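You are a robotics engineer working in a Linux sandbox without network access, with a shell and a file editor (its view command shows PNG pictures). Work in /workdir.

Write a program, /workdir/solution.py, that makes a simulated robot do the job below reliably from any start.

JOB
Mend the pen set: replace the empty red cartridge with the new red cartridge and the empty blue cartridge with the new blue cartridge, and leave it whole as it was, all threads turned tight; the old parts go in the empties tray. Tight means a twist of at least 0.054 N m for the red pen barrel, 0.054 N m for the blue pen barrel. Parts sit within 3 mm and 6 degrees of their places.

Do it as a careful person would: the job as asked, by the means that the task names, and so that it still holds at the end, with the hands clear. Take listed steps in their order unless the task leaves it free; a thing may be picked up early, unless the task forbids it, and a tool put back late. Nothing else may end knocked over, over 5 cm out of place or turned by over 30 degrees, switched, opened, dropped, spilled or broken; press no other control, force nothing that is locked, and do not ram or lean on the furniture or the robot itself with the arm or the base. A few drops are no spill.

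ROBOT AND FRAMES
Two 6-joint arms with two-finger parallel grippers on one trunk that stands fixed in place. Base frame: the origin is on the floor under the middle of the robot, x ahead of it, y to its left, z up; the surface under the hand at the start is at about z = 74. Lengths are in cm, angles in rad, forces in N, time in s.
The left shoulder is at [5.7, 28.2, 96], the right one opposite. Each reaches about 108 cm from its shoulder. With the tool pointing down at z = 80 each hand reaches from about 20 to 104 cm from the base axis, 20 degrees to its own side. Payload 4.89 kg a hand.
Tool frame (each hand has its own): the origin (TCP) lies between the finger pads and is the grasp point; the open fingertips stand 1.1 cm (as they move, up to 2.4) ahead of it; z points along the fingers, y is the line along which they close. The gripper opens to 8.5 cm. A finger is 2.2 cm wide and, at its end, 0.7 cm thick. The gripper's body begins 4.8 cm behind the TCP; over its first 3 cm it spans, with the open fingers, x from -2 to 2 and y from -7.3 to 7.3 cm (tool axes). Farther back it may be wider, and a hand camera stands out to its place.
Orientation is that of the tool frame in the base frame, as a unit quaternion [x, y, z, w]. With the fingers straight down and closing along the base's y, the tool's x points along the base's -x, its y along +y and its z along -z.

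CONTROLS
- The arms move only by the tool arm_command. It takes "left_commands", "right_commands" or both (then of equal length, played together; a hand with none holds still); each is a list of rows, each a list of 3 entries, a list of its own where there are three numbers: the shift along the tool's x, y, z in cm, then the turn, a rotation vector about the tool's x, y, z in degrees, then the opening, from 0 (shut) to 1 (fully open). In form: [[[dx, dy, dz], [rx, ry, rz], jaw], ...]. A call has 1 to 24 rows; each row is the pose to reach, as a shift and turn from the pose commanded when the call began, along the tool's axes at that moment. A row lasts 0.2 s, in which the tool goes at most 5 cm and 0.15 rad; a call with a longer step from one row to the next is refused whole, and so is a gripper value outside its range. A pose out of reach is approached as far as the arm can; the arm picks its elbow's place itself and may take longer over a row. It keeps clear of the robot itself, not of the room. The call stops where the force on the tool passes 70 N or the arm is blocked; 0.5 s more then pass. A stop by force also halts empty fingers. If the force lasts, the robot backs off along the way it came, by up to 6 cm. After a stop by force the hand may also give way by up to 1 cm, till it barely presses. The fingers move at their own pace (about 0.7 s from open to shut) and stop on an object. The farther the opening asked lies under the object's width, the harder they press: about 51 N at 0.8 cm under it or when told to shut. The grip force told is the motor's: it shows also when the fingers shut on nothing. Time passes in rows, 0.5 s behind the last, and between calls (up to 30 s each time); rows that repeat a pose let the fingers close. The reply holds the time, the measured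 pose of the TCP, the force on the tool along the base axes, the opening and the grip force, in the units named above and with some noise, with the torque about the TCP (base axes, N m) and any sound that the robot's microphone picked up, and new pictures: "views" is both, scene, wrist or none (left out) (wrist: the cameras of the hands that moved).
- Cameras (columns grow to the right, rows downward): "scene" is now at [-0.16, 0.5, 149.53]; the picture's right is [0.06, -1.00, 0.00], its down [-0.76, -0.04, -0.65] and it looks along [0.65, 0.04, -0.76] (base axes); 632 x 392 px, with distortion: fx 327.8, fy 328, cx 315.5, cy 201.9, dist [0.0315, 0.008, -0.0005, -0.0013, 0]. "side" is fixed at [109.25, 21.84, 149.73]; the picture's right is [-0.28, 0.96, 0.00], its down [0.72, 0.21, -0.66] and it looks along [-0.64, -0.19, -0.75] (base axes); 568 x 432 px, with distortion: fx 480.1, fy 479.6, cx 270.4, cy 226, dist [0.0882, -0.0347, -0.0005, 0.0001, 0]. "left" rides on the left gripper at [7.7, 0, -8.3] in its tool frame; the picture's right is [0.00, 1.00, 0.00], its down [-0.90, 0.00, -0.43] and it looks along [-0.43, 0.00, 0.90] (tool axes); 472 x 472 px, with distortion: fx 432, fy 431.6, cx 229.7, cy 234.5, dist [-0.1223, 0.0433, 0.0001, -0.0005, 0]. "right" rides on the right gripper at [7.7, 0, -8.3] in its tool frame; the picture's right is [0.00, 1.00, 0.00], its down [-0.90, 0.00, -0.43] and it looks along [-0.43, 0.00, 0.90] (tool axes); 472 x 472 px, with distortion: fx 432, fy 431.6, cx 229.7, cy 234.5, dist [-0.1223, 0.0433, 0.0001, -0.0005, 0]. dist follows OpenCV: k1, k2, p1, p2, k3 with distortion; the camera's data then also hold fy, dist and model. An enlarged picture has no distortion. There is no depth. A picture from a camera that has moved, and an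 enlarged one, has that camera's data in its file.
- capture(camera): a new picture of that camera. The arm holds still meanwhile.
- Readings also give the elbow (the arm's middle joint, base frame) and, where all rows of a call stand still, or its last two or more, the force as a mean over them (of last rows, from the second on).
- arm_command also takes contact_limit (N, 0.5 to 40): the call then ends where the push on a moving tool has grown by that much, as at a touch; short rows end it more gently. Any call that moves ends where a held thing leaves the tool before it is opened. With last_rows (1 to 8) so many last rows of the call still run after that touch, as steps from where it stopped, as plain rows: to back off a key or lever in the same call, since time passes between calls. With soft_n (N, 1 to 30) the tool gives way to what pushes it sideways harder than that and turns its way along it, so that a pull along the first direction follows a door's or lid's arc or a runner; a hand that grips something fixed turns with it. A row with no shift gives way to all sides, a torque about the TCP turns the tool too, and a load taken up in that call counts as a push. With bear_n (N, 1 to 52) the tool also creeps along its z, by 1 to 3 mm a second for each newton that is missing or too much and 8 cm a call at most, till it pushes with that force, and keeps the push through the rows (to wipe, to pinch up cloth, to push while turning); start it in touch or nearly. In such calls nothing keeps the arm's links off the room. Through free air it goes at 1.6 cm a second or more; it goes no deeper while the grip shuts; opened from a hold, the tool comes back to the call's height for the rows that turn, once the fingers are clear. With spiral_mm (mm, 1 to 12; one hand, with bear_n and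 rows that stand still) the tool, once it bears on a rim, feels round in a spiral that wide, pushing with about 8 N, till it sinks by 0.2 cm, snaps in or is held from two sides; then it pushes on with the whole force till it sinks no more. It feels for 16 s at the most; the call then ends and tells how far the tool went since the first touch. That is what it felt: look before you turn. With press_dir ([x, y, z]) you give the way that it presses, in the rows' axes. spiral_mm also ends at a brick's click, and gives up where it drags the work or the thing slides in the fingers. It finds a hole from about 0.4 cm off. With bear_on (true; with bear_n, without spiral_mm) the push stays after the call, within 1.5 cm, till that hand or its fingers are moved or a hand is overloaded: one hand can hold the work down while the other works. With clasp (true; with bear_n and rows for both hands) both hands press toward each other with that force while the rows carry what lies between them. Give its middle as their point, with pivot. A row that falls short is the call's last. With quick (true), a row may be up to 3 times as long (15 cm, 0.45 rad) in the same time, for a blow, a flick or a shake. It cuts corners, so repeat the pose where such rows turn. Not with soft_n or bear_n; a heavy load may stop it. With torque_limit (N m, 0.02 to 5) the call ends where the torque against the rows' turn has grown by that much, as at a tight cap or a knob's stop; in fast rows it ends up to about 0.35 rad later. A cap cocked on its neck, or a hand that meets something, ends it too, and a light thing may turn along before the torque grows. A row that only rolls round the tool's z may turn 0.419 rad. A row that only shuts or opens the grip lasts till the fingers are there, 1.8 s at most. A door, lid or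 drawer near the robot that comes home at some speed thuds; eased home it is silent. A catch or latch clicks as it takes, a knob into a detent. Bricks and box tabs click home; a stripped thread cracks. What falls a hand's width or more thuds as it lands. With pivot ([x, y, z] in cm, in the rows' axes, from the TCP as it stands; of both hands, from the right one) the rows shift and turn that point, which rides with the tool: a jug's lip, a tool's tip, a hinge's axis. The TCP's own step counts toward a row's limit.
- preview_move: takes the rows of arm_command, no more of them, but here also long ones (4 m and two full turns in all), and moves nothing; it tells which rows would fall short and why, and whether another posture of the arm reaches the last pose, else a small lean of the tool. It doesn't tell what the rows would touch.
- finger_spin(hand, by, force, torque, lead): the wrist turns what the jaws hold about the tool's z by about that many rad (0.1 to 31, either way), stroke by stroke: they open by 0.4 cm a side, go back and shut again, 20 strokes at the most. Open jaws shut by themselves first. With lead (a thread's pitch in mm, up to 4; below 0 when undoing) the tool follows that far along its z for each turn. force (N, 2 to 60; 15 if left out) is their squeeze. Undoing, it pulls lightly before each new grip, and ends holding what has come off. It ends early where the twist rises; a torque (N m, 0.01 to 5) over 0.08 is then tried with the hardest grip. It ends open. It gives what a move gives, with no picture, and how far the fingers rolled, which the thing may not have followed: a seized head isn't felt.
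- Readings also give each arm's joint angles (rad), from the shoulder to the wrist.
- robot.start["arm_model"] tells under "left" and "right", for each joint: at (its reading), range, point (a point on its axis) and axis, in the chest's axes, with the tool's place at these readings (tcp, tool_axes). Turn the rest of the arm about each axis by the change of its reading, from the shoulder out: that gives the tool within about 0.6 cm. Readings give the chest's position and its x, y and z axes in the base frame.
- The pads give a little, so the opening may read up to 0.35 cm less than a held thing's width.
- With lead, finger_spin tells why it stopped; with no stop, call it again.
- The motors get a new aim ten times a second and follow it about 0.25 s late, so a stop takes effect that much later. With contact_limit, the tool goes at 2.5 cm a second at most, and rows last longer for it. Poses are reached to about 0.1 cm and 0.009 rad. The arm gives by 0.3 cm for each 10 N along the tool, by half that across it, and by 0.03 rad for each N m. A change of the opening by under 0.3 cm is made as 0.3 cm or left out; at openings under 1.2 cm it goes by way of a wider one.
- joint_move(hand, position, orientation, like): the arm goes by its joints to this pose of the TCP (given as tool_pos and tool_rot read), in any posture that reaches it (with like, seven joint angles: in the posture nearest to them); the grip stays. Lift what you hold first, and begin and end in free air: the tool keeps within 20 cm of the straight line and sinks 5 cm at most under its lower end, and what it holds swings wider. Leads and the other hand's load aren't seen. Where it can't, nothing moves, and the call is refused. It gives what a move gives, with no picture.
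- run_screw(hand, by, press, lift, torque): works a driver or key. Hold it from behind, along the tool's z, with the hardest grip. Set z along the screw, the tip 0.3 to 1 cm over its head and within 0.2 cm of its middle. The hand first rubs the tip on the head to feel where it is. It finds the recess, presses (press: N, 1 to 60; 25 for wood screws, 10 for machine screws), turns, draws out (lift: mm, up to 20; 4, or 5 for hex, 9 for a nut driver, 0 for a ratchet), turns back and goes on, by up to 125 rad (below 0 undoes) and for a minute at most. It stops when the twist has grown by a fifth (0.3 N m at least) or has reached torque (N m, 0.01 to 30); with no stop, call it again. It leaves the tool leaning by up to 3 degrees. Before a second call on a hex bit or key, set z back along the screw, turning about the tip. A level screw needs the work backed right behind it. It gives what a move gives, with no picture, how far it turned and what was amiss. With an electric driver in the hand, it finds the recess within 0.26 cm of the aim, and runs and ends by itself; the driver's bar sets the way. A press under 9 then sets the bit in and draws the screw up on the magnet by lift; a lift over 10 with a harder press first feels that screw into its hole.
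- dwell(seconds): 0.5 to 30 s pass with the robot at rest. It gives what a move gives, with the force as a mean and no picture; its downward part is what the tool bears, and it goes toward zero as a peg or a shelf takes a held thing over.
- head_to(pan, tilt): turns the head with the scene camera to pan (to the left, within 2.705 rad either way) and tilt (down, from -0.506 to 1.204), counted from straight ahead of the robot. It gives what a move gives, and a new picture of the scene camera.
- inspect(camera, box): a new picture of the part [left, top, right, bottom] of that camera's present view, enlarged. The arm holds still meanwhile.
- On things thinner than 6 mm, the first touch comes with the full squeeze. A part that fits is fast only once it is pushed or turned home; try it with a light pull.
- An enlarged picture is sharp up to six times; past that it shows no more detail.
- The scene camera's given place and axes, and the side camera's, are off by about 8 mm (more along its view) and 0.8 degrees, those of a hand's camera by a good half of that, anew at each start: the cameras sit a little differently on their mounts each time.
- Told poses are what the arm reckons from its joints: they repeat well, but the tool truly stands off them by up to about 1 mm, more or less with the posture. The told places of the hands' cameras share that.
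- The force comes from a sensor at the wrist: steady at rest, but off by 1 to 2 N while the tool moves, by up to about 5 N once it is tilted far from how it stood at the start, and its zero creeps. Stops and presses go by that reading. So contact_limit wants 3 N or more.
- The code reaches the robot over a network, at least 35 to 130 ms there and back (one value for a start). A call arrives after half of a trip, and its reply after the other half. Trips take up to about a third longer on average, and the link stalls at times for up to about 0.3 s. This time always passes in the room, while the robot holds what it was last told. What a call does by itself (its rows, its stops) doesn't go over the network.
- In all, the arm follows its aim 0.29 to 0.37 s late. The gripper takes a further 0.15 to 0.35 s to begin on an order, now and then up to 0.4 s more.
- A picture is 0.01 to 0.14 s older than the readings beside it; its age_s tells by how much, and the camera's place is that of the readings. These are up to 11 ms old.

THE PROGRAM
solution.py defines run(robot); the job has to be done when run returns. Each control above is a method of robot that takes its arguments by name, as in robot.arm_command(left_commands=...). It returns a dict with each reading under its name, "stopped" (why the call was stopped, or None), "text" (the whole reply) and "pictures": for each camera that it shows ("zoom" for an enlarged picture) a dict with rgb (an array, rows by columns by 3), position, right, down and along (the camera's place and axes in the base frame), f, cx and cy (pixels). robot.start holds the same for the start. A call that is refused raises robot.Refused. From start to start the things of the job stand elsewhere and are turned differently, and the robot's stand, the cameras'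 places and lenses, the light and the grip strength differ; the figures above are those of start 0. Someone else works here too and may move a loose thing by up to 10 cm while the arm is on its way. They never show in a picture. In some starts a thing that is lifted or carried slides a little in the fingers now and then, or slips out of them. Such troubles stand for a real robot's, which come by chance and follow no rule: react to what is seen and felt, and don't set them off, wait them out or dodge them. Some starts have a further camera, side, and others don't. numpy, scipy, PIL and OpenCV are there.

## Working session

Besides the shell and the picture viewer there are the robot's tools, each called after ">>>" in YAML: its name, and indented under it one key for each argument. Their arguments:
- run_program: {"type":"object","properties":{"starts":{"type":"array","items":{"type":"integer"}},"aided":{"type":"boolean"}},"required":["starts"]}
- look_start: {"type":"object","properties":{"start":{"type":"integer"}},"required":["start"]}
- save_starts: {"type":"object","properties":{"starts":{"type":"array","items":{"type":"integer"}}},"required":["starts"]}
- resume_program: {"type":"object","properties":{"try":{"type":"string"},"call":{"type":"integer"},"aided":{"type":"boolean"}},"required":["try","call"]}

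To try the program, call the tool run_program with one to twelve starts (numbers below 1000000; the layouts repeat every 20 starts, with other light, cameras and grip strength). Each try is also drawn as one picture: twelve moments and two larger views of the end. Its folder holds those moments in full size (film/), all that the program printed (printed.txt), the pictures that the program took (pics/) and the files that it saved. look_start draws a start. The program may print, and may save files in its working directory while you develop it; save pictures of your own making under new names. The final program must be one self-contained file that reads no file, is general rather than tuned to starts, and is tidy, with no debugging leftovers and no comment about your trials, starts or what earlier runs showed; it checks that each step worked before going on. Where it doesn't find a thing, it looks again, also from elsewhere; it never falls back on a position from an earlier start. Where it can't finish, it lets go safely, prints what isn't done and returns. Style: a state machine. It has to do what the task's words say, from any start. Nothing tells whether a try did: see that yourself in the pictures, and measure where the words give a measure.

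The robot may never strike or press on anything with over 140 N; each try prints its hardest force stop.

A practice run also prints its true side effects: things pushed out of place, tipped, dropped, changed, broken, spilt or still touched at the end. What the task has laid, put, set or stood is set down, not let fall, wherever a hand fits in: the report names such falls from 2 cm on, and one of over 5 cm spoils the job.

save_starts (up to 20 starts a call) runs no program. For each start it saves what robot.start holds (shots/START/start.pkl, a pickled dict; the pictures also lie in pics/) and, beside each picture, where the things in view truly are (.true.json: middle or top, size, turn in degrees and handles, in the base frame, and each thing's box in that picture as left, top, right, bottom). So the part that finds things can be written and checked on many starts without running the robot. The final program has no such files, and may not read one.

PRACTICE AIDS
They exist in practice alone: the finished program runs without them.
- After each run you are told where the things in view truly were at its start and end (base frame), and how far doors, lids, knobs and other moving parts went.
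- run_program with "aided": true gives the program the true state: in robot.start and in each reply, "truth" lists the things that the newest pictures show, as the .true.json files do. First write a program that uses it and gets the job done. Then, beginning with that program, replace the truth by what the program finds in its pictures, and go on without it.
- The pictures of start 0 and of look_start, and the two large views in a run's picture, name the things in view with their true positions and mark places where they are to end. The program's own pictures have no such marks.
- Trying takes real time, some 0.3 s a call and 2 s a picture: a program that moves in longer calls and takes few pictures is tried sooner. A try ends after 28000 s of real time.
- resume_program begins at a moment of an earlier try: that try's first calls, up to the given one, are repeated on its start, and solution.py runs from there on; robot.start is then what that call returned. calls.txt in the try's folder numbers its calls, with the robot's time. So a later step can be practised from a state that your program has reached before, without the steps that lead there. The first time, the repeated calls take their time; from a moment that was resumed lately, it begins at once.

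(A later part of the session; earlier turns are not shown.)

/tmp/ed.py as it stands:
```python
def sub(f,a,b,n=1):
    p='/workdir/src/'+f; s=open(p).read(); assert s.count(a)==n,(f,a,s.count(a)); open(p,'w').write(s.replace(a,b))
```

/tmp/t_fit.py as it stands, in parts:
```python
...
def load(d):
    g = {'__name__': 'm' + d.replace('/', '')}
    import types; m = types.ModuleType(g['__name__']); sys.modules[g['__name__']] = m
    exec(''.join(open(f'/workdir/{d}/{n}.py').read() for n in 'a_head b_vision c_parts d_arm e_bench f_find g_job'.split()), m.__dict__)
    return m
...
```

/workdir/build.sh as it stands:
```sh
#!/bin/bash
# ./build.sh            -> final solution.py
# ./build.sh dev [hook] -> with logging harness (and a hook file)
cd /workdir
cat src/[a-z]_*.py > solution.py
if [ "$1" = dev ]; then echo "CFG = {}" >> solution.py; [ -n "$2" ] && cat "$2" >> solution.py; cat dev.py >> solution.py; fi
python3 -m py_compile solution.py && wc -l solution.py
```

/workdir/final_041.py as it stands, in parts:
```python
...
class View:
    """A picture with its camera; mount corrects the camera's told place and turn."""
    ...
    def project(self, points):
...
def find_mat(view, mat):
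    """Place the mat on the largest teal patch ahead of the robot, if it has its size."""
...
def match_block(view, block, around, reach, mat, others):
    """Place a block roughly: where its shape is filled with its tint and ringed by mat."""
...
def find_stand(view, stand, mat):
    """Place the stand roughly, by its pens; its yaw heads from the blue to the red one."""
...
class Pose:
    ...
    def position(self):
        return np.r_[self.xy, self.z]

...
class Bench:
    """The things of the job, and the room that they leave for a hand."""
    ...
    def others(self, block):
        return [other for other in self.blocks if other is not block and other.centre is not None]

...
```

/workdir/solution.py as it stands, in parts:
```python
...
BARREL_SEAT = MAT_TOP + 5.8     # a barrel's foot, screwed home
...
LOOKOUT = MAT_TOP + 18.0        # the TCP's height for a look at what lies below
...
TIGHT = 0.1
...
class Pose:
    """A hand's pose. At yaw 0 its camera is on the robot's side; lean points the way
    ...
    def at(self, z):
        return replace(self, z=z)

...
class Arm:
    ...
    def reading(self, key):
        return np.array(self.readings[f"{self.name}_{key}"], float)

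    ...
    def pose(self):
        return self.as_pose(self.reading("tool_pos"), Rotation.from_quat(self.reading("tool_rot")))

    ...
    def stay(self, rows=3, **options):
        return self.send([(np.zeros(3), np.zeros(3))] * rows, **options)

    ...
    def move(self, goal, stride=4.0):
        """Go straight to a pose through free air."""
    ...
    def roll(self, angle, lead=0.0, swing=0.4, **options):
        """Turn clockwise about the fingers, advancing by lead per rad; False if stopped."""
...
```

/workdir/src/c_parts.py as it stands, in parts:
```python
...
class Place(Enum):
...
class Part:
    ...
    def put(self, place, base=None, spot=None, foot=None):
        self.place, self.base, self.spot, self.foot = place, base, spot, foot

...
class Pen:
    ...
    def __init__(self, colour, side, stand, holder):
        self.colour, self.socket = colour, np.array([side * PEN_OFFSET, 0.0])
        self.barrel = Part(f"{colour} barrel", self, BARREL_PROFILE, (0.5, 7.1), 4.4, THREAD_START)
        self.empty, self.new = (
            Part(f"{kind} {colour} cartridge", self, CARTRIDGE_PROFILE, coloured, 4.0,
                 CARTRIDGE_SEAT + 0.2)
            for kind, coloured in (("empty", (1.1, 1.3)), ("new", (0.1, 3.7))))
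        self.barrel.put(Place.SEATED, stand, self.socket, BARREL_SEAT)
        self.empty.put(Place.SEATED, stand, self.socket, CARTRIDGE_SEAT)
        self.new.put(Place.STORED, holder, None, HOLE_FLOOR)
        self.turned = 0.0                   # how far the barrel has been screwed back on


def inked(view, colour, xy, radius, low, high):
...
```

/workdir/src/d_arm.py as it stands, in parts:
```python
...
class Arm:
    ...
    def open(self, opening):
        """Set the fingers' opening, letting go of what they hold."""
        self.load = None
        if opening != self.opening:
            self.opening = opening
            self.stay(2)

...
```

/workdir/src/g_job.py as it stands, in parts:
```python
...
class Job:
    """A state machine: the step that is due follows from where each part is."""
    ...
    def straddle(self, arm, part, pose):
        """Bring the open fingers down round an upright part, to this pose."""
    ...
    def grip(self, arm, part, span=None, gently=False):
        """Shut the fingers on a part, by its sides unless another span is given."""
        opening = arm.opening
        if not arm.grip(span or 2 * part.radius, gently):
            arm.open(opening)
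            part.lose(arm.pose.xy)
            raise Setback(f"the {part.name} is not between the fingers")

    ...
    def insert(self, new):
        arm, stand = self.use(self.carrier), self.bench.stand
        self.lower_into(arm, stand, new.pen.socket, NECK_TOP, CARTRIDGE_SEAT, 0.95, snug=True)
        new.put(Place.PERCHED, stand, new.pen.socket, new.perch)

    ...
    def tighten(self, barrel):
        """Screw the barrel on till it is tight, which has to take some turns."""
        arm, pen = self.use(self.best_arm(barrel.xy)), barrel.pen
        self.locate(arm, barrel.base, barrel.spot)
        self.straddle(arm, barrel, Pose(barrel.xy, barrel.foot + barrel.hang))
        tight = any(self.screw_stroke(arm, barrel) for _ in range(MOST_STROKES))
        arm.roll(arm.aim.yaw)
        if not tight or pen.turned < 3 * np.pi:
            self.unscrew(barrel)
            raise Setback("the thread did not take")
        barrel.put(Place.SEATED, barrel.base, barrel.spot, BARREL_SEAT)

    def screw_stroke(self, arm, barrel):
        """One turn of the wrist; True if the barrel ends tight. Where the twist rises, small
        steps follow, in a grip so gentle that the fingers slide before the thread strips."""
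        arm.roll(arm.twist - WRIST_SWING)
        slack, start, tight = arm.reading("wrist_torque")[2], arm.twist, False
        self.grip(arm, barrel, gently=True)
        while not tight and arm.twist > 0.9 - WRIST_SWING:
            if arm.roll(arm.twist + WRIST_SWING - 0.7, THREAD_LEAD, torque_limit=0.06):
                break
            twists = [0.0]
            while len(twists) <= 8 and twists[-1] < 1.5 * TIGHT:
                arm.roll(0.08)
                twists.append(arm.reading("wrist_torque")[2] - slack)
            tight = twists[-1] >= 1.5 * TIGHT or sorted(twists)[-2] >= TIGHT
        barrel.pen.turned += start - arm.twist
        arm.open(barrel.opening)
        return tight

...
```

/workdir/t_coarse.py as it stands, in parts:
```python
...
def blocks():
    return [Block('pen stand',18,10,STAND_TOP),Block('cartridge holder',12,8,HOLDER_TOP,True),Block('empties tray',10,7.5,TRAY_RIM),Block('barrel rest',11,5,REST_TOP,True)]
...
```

```bash
cd /workdir && ls runs/041_start3000/film runs/041_start3000/pics | tr '\n' ' '; python3 -c "
from PIL import Image; import glob
for f in sorted(glob.glob('runs/041_start3000/film/*'))[-4:]: print(f, Image.open(f).size)"; cat runs/041_start30*/printed.txt | sort | uniq -c
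```

```text
runs/041_start3000/film: 00_0s.png 01_24s.png 02_69s.png 03_90s.png 04_115s.png 05_146s.png 06_215s.png 07_271s.png 08_342s.png 09_426s.png 10_588s.png 11_663s.png  runs/041_start3000/pics: 000_left.json 000_left.png 000_right.json 000_right.png 000_scene.json 000_scene.png 000_side.json 000_side.png 001_scene.json 001_scene.png 005_left.json 005_left.png 007_left.json 007_left.png 010_left.json 010_left.png 012_left.json 012_left.png 016_right.json 016_right.png 019_right.json 019_right.png 021_right.json 021_right.png 024_right.json 024_right.png 028_left.json 028_left.png 068_left.json 068_left.png 077_left.json 077_left.png 086_right.json 086_right.png 101_right.json 101_right.png 107_right.json 107_right.png 115_right.json 115_right.png 118_right.json 118_right.png 132_right.json 132_right.png 145_left.json 145_left.png 156_left.json 156_left.png 169_left.json 169_left.png 176_left.json 176_left.png 206_left.json 206_left.png 238_left.json 238_left.png 247_right.json 247_right.png 256_left.json 256_left.png 270_left.json 270_left.png 277_left.json 277_left.png 285_left.json 285_left.png 288_right.json 288_right.png 301_right.json 301_right.png 313_left.json 313_left.png 326_left.json 326_left.png 340_left.json 340_left.png 346_left.json 346_left.png runs/041_start3000/film/08_342s.png (640, 400)
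runs/041_start3000/film/09_426s.png (640, 400)
runs/041_start3000/film/10_588s.png (640, 400)
runs/041_start3000/film/11_663s.png (640, 400)
     12 Both pens are mended.
```

View /workdir/runs/041_start3008/film.png

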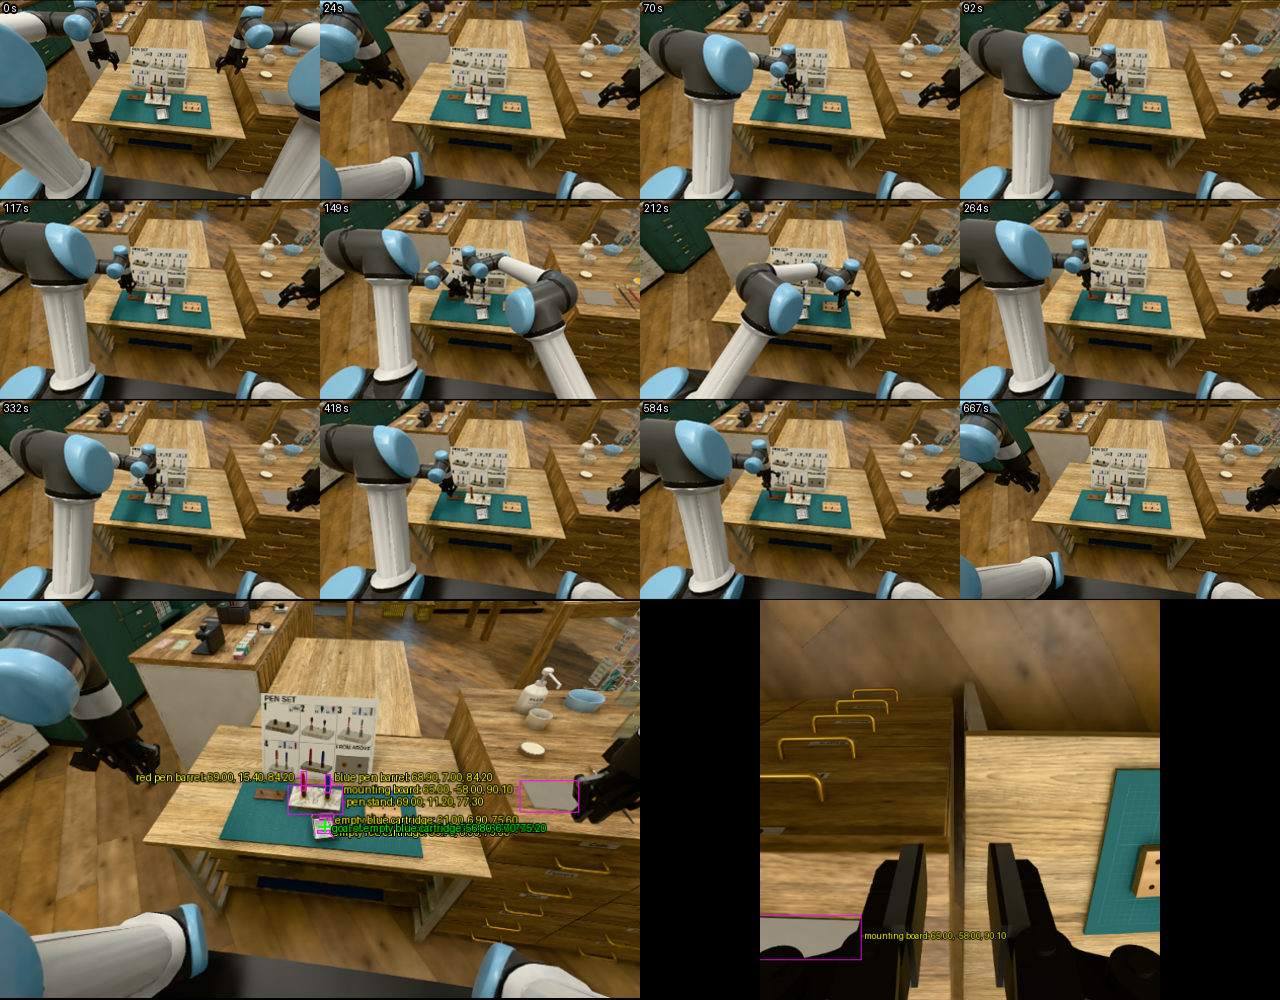

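```bash
cd /workdir && cat > trays.py <<'E'
"""python3 trays.py 'runs/041*' out.png : the tray as seen after the last discard of each try"""
import sys, glob, json, numpy as np, cv2
from PIL import Image, ImageDraw
import importlib.util
spec = importlib.util.spec_from_file_location('s', 'final_041.py'); m = importlib.util.module_from_spec(spec); sys.modules['s'] = m; spec.loader.exec_module(m)
def view(f):
    p = json.load(open(f[:-4] + '.json')); p['rgb'] = np.array(Image.open(f).convert('RGB')); return m.View(p)
tiles = []
for run in sorted(glob.glob(sys.argv[1])):
    b = m.Bench(); v = view(sorted(glob.glob(run + '/pics/*_scene.png'))[1])
    assert m.find_mat(v, b.mat) and m.find_stand(v, b.stand, b.mat) and all(m.match_block(v, k, b.mat.centre, 32, b.mat, b.others(k)) for k in b.blocks[1:])
    for f in sorted(glob.glob(run + '/pics/*_left.png') + glob.glob(run + '/pics/*_right.png'))[::-1]:
        v = view(f); c = v.project(np.r_[b.tray.centre, 76.0])
        if np.abs(c - (232, 190)).max() < 75 and v.position[2] > 98: break
    im = Image.open(f).convert('RGB').crop((c[0] - 125, c[1] - 125, c[0] + 125, c[1] + 125))
    ImageDraw.Draw(im).text((2, 2), run.split('_start')[1] + ' ' + f.split('/')[-1], fill=(255, 255, 0)); tiles.append(np.array(im.resize((250, 250))))
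while len(tiles) % 6: tiles.append(0 * tiles[0])
Image.fromarray(np.vstack([np.hstack(tiles[i:i + 6]) for i in range(0, len(tiles), 6)])).save(sys.argv[2])
E
python3 trays.py 'runs/041*' /tmp/trays041.png
```

```text
(no output)
```

View /tmp/trays041.png

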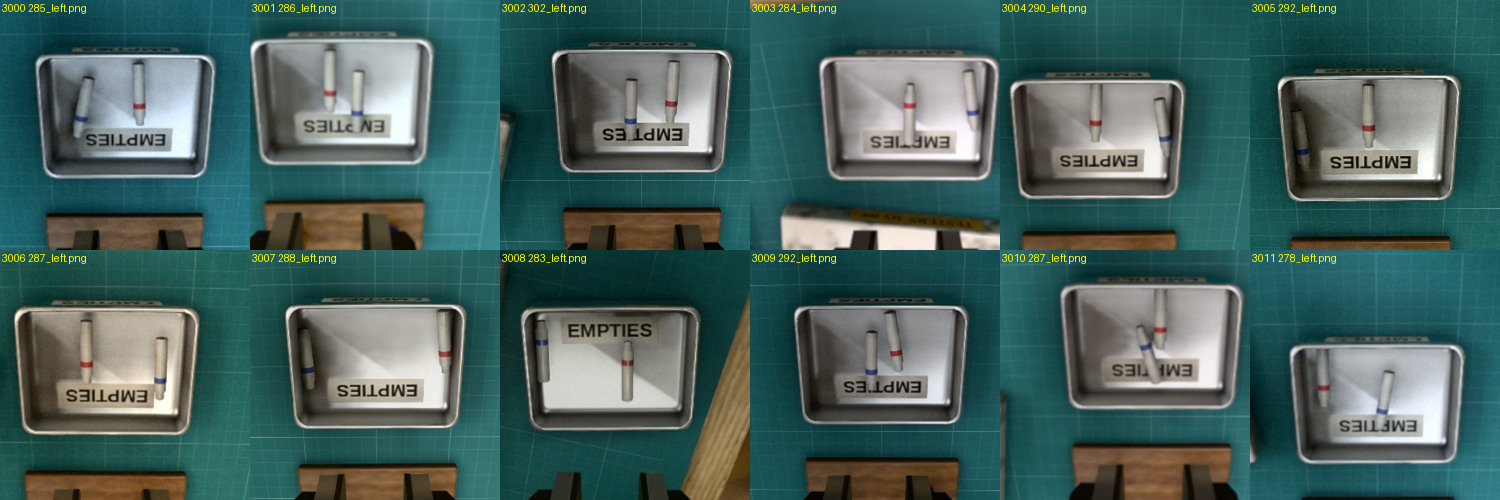

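```bash
cd /workdir && cat > /tmp/e4.py <<'E'
import sys; sys.path.insert(0, '/tmp')
from ed import sub
sub('c_parts.py', '''        self.turned = 0.0                   # how far the barrel has been screwed back on
''', '''        self.turned = 0.0                   # how far the barrel has been screwed back on
        self.tightness = 0.0                # the twist with which that ended
''')
sub('g_job.py', '''            tight = twists[-1] >= 1.5 * TIGHT or sorted(twists)[-2] >= TIGHT
''', '''            tight = twists[-1] >= 1.5 * TIGHT or sorted(twists)[-2] >= TIGHT
            barrel.pen.tightness = max(twists)
''')
sub('g_job.py', '''        barrel.put(Place.SEATED, barrel.base, barrel.spot, BARREL_SEAT)
''', '''        barrel.put(Place.SEATED, barrel.base, barrel.spot, BARREL_SEAT)
        print(f"The {barrel.name} is screwed tight with {pen.tightness:.2f} N m.")
''')
E
python3 /tmp/e4.py && cat src/[a-z]_*.py > solution.py && cat >> solution.py <<'E'


def run(robot):
    job = Job(robot); b = job.bench
    T = {t['name']: t for t in robot.capture(camera='scene')['truth'] if 'centre' in t}
    P = dict(mat=((62.9, 7.5), -91), stand=((60.8, 5.1), 87), holder=((63.6, -13.0), -91), tray=((59.6, 27.5), -91), rest=((69.6, 27.4), -91))
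    for k, (c, y) in P.items(): getattr(b, k).put(c, np.radians(y))
    arm = job.left; arm.opening = 0.0
    for pen in b.pens:
        xy = np.array(T[f'{pen.colour} pen barrel']['centre'][:2])
        job.straddle(arm, pen.barrel, Pose(xy, BARREL_SEAT + pen.barrel.hang))
        slack = []
        for _ in range(4): arm.stay(); slack.append(arm.reading('wrist_torque')[2])
        arm.grip(2 * pen.barrel.radius); tw = []
        for _ in range(22):
            arm.roll(-0.015); tw.append(round(float(np.mean(slack) - arm.reading('wrist_torque')[2]), 2))
        print(pen.colour, 'undoing twist', tw)
        arm.open(pen.barrel.opening); arm.move(arm.pose.at(LOOKOUT))
E
python3 -m py_compile solution.py
```

```text
(no output)
```

>>> resume_program:
  try: "041_start3000"
  call: 325
  aided: true

```text
start 3000: the program ran to its end; ended at 743 s after 66 calls; force stops 0; side effects: none; picture: runs/042_start3000/film.png
truly, at the start (base frame, cm): pen stand middle [60.7, 5.0, 77.3], turned -93.0 degrees; red nib section middle [60.9, 9.2, 79.3], turned -93.0 degrees; red cartridge middle [61.3, -17.0, 77.1], turned -91.0 degrees; red pen barrel middle [60.9, 9.2, 84.2], turned -93.0 degrees; blue cartridge middle [65.8, -9.1, 77.1], turned -91.0 degrees; blue pen barrel middle [60.5, 0.8, 84.2], turned -93.0 degrees; empties tray top [59.6, 27.5, 75.2], turned -91.0 degrees; black cartridge middle [61.4, -13.0, 77.1], turned -91.0 degrees; empties tray middle [59.6, 27.5, 76.0], turned -91.0 degrees; cartridge holder middle [63.6, -13.0, 75.6], turned -91.0 degrees; green cartridge middle [61.4, -9.0, 77.1], turned -91.0 degrees; barrel rest middle [69.6, 27.4, 76.2], turned -91.0 degrees; teal work mat middle [62.8, 7.5, 74.4], turned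 -91.0 degrees; mounting board middle [65.0, -63.0, 90.1], turned -90.0 degrees; tester pen leaflet middle [89.7, 8.3, 87.3], turned -89.0 degrees
truly, at the end (base frame, cm): pen stand middle [60.8, 5.1, 77.3], turned -93.0 degrees; red nib section middle [61.0, 9.3, 79.3], turned -93.0 degrees; red cartridge middle [61.0, 9.3, 82.0], turned -90.0 degrees; red pen barrel middle [61.0, 9.3, 84.2], turned 160.0 degrees; blue cartridge middle [60.6, 0.9, 81.9], turned -93.0 degrees; blue pen barrel middle [60.6, 0.9, 84.2], turned 162.0 degrees; empty blue cartridge middle [59.4, 25.0, 75.6], turned -104.0 degrees; empties tray top [59.6, 27.5, 75.2], turned -91.0 degrees; green cartridge middle [61.4, -8.8, 77.1], turned -91.0 degrees; teal work mat middle [62.9, 7.5, 74.4], turned -91.0 degrees; black cartridge middle [61.3, -12.8, 77.1], turned -91.0 degrees; cartridge holder middle [63.5, -12.8, 75.6], turned -91.0 degrees; tester pen leaflet middle [89.7, 8.3, 87.3], turned -89.0 degrees; empties tray middle [59.6, 27.5, 76.0], turned -91.0 degrees; barrel rest middle [69.6, 27.4, 76.2], turned -91.0 degrees; mounting board middle [65.0, -63.0, 90.1], turned -90.0 degrees
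red undoing twist [0.08, 0.06, 0.1, 0.05, 0.07, 0.05, 0.04, 0.01, 0.04, 0.07, 0.01, 0.04, 0.02, 0.08, 0.05, 0.0, 0.04, 0.05, 0.07, 0.07, 0.07, 0.06]
blue undoing twist [0.05, 0.08, 0.07, 0.03, 0.06, 0.06, 0.07, 0.07, 0.1, 0.08, 0.08, 0.08, 0.06, 0.07, 0.06, 0.08, 0.05, 0.08, 0.06, 0.09, 0.08, 0.08]
```

```bash
cd /workdir; cat tight.py; python3 tight.py 'runs/037*' | head -24; sed -i 's/for _ in range(22):/for _ in range(45):/' solution.py
```

```text
import re,sys,glob
for f in sorted(sum((glob.glob(p+'/log.txt') for p in sys.argv[1:]),[])):
    for b in open(f).read().split('\n== '):
        if b.startswith('TIGHTEN'):
            L=[l for l in b.split('\n') if ' n' in l and '->' in l]
            tz=[float(re.search(r'Tz(-?[\d.]+)',l)[1]) for l in L]
            small=[(i,t) for i,(l,t) in enumerate(zip(L,tz)) if re.search(r', 5\.0\]',l)]
            turn=sum(float(re.search(r'r\[.*?, .*?, (.*?)\]',l)[1]) for l in L if 'torque_limit' in l)
            print(f.split('/')[1][4:],b[8:11],len(L),'calls; strokes',b.count('torque_limit'),'steps',[t for _,t in small],'z',re.search(r'-> \[.*?, .*?, (.*?)\]',L[-1])[1],'FAIL' if '!!' in b else '')
start2001 red 25 calls; strokes 4 steps [0.05, 0.03, 0.08, 0.01, 0.21] z 85.04 
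start2001 blu 33 calls; strokes 4 steps [0.06, 0.02, 0.06, 0.09, 0.1, 0.0, 0.18] z 108.88 
start2002 red 27 calls; strokes 4 steps [0.0, 0.0, 0.02, 0.06, 0.07, 0.11, 0.16] z 85.03 
start2002 blu 39 calls; strokes 5 steps [0.03, 0.03, 0.04, 0.04, 0.06, 0.05, 0.02, 0.03, 0.08, 0.07, 0.11, 0.12, 0.1, 0.17, 0.24] z 108.82 
start2003 red 25 calls; strokes 4 steps [0.0, 0.09, 0.1, 0.08, 0.2] z 85.03 
start2003 blu 41 calls; strokes 6 steps [-0.02, -0.01, -0.01, 0.01, 0.01, 0.0, -0.01, 0.0, 0.03, 0.05, 0.06, 0.05, 0.03, 0.06, 0.06, 0.06, 0.17] z 108.86 
start2004 red 24 calls; strokes 4 steps [0.07, 0.1, 0.1, 0.16] z 85.01 
start2004 blu 28 calls; strokes 4 steps [0.09, 0.09, 0.11, 0.13, 0.2] z 108.88 
start2008 red 24 calls; strokes 4 steps [0.09, 0.08, 0.11, 0.15] z 85.02 
start2008 blu 27 calls; strokes 4 steps [0.04, 0.03, 0.07, 0.08, 0.21] z 108.66 
start2011 red 27 calls; strokes 4 steps [0.0, 0.0, 0.06, 0.07, 0.01, 0.05, 0.18] z 85.06 
start2011 blu 27 calls; strokes 4 steps [0.01, 0.04, 0.02, 0.01, 0.23] z 108.73 
start2014 red 24 calls; strokes 4 steps [0.08, 0.08, 0.08, 0.23] z 85.04 
start2014 blu 32 calls; strokes 4 steps [0.09, 0.08, 0.09, 0.1, 0.21] z 108.8 
start2015 red 28 calls; strokes 4 steps [0.07, 0.05, 0.06, 0.07, 0.09, 0.16, 0.14, 0.13] z 85.09 
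start2015 blu 25 calls; strokes 4 steps [0.05, 0.05, 0.18] z 108.67 
start2017 red 27 calls; strokes 4 steps [0.04, 0.06, 0.02, 0.08, 0.1, 0.12, 0.17] z 85.03 
start2017 blu 27 calls; strokes 4 steps [0.02, 0.09, 0.1, 0.19] z 108.81 
start2019 red 28 calls; strokes 4 steps [0.07, 0.06, 0.09, 0.24] z 85.05 
start2019 blu 31 calls; strokes 4 steps [0.04, 0.07, 0.07, 0.18] z 108.79 
```

>>> resume_program:
  try: "041_start3000"
  call: 1
  aided: true

```text
start 3000: the program ran to its end; ended at 123 s after 112 calls; force stops 0; side effects: none; picture: runs/043_start3000/film.png
truly, at the start (base frame, cm): pen stand middle [60.7, 5.0, 77.3], turned -93.0 degrees; red nib section middle [60.9, 9.2, 79.3], turned -93.0 degrees; red cartridge middle [61.3, -17.0, 77.1], turned -91.0 degrees; red pen barrel middle [60.9, 9.2, 84.2], turned -93.0 degrees; blue cartridge middle [65.8, -9.1, 77.1], turned -91.0 degrees; blue pen barrel middle [60.5, 0.8, 84.2], turned -93.0 degrees; empties tray top [59.6, 27.5, 75.2], turned -91.0 degrees; black cartridge middle [61.4, -13.0, 77.1], turned -91.0 degrees; empties tray middle [59.6, 27.5, 76.0], turned -91.0 degrees; cartridge holder middle [63.6, -13.0, 75.6], turned -91.0 degrees; green cartridge middle [61.4, -9.0, 77.1], turned -91.0 degrees; barrel rest middle [69.6, 27.4, 76.2], turned -91.0 degrees; teal work mat middle [62.8, 7.5, 74.4], turned -91.0 degrees; mounting board middle [65.0, -63.0, 90.1], turned -90.0 degrees; tester pen leaflet middle [89.7, 8.3, 87.3], turned -89.0 degrees
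truly, at the end (base frame, cm): pen stand middle [60.7, 5.0, 77.3], turned -93.0 degrees; red nib section middle [60.9, 9.2, 79.3], turned -93.0 degrees; red cartridge middle [61.3, -17.0, 77.1], turned -91.0 degrees; red pen barrel middle [60.9, 9.2, 84.2], turned -70.0 degrees; blue cartridge middle [65.8, -9.1, 77.1], turned -91.0 degrees; blue pen barrel middle [60.5, 0.8, 84.2], turned -70.0 degrees; empties tray top [59.6, 27.5, 75.2], turned -91.0 degrees; green cartridge middle [61.4, -9.0, 77.1], turned -91.0 degrees; teal work mat middle [62.8, 7.5, 74.4], turned -91.0 degrees; black cartridge middle [61.4, -13.0, 77.1], turned -91.0 degrees; cartridge holder middle [63.6, -13.1, 75.6], turned -91.0 degrees; tester pen leaflet middle [89.7, 8.3, 87.3], turned -89.0 degrees; empties tray middle [59.6, 27.5, 76.0], turned -91.0 degrees; barrel rest middle [69.6, 27.4, 76.2], turned -91.0 degrees; mounting board middle [65.0, -63.0, 90.1], turned -90.0 degrees
red undoing twist [0.1, 0.06, 0.09, 0.04, 0.04, 0.09, 0.06, 0.03, 0.07, 0.09, 0.1, 0.1, 0.04, 0.07, 0.06, 0.04, 0.06, 0.1, 0.06, 0.04, 0.09, 0.09, 0.04, 0.09, 0.03, 0.03, 0.07, 0.09, 0.07, 0.09, 0.07, 0.07, 0.09, 0.07, 0.09, 0.07, 0.07, 0.07, 0.07, 0.06, 0.07, 0.06, 0.06, 0.04, 0.04]
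blue undoing twist [0.07, 0.07, 0.07, 0.06, 0.04, 0.07, 0.01, 0.08, 0.03, 0.07, 0.09, 0.03, 0.09, 0.03, 0.08, 0.03, 0.07, 0.08, 0.03, 0.03, 0.01, 0.01, 0.03, 0.03, 0.09, 0.07, 0.03, 0.06, 0.03, 0.06, 0.07, 0.07, 0.07, 0.06, 0.06, 0.06, 0.06, 0.04, 0.03, 0.04, 0.03, 0.03, 0.03, 0.03, 0.03]
```

```bash
cd /workdir && ./build.sh && diff final_041.py solution.py; awk 'length > 100' solution.py | wc -l; cp src/*.py src_bak6/; cp solution.py final_044.py
```

```text
1697 solution.py
474a475
>         self.tightness = 0.0                # the twist with which that ended
1541a1543
>         print(f"The {barrel.name} is screwed tight with {pen.tightness:.2f} N m.")
1556a1559
>             barrel.pen.tightness = max(twists)
0
```

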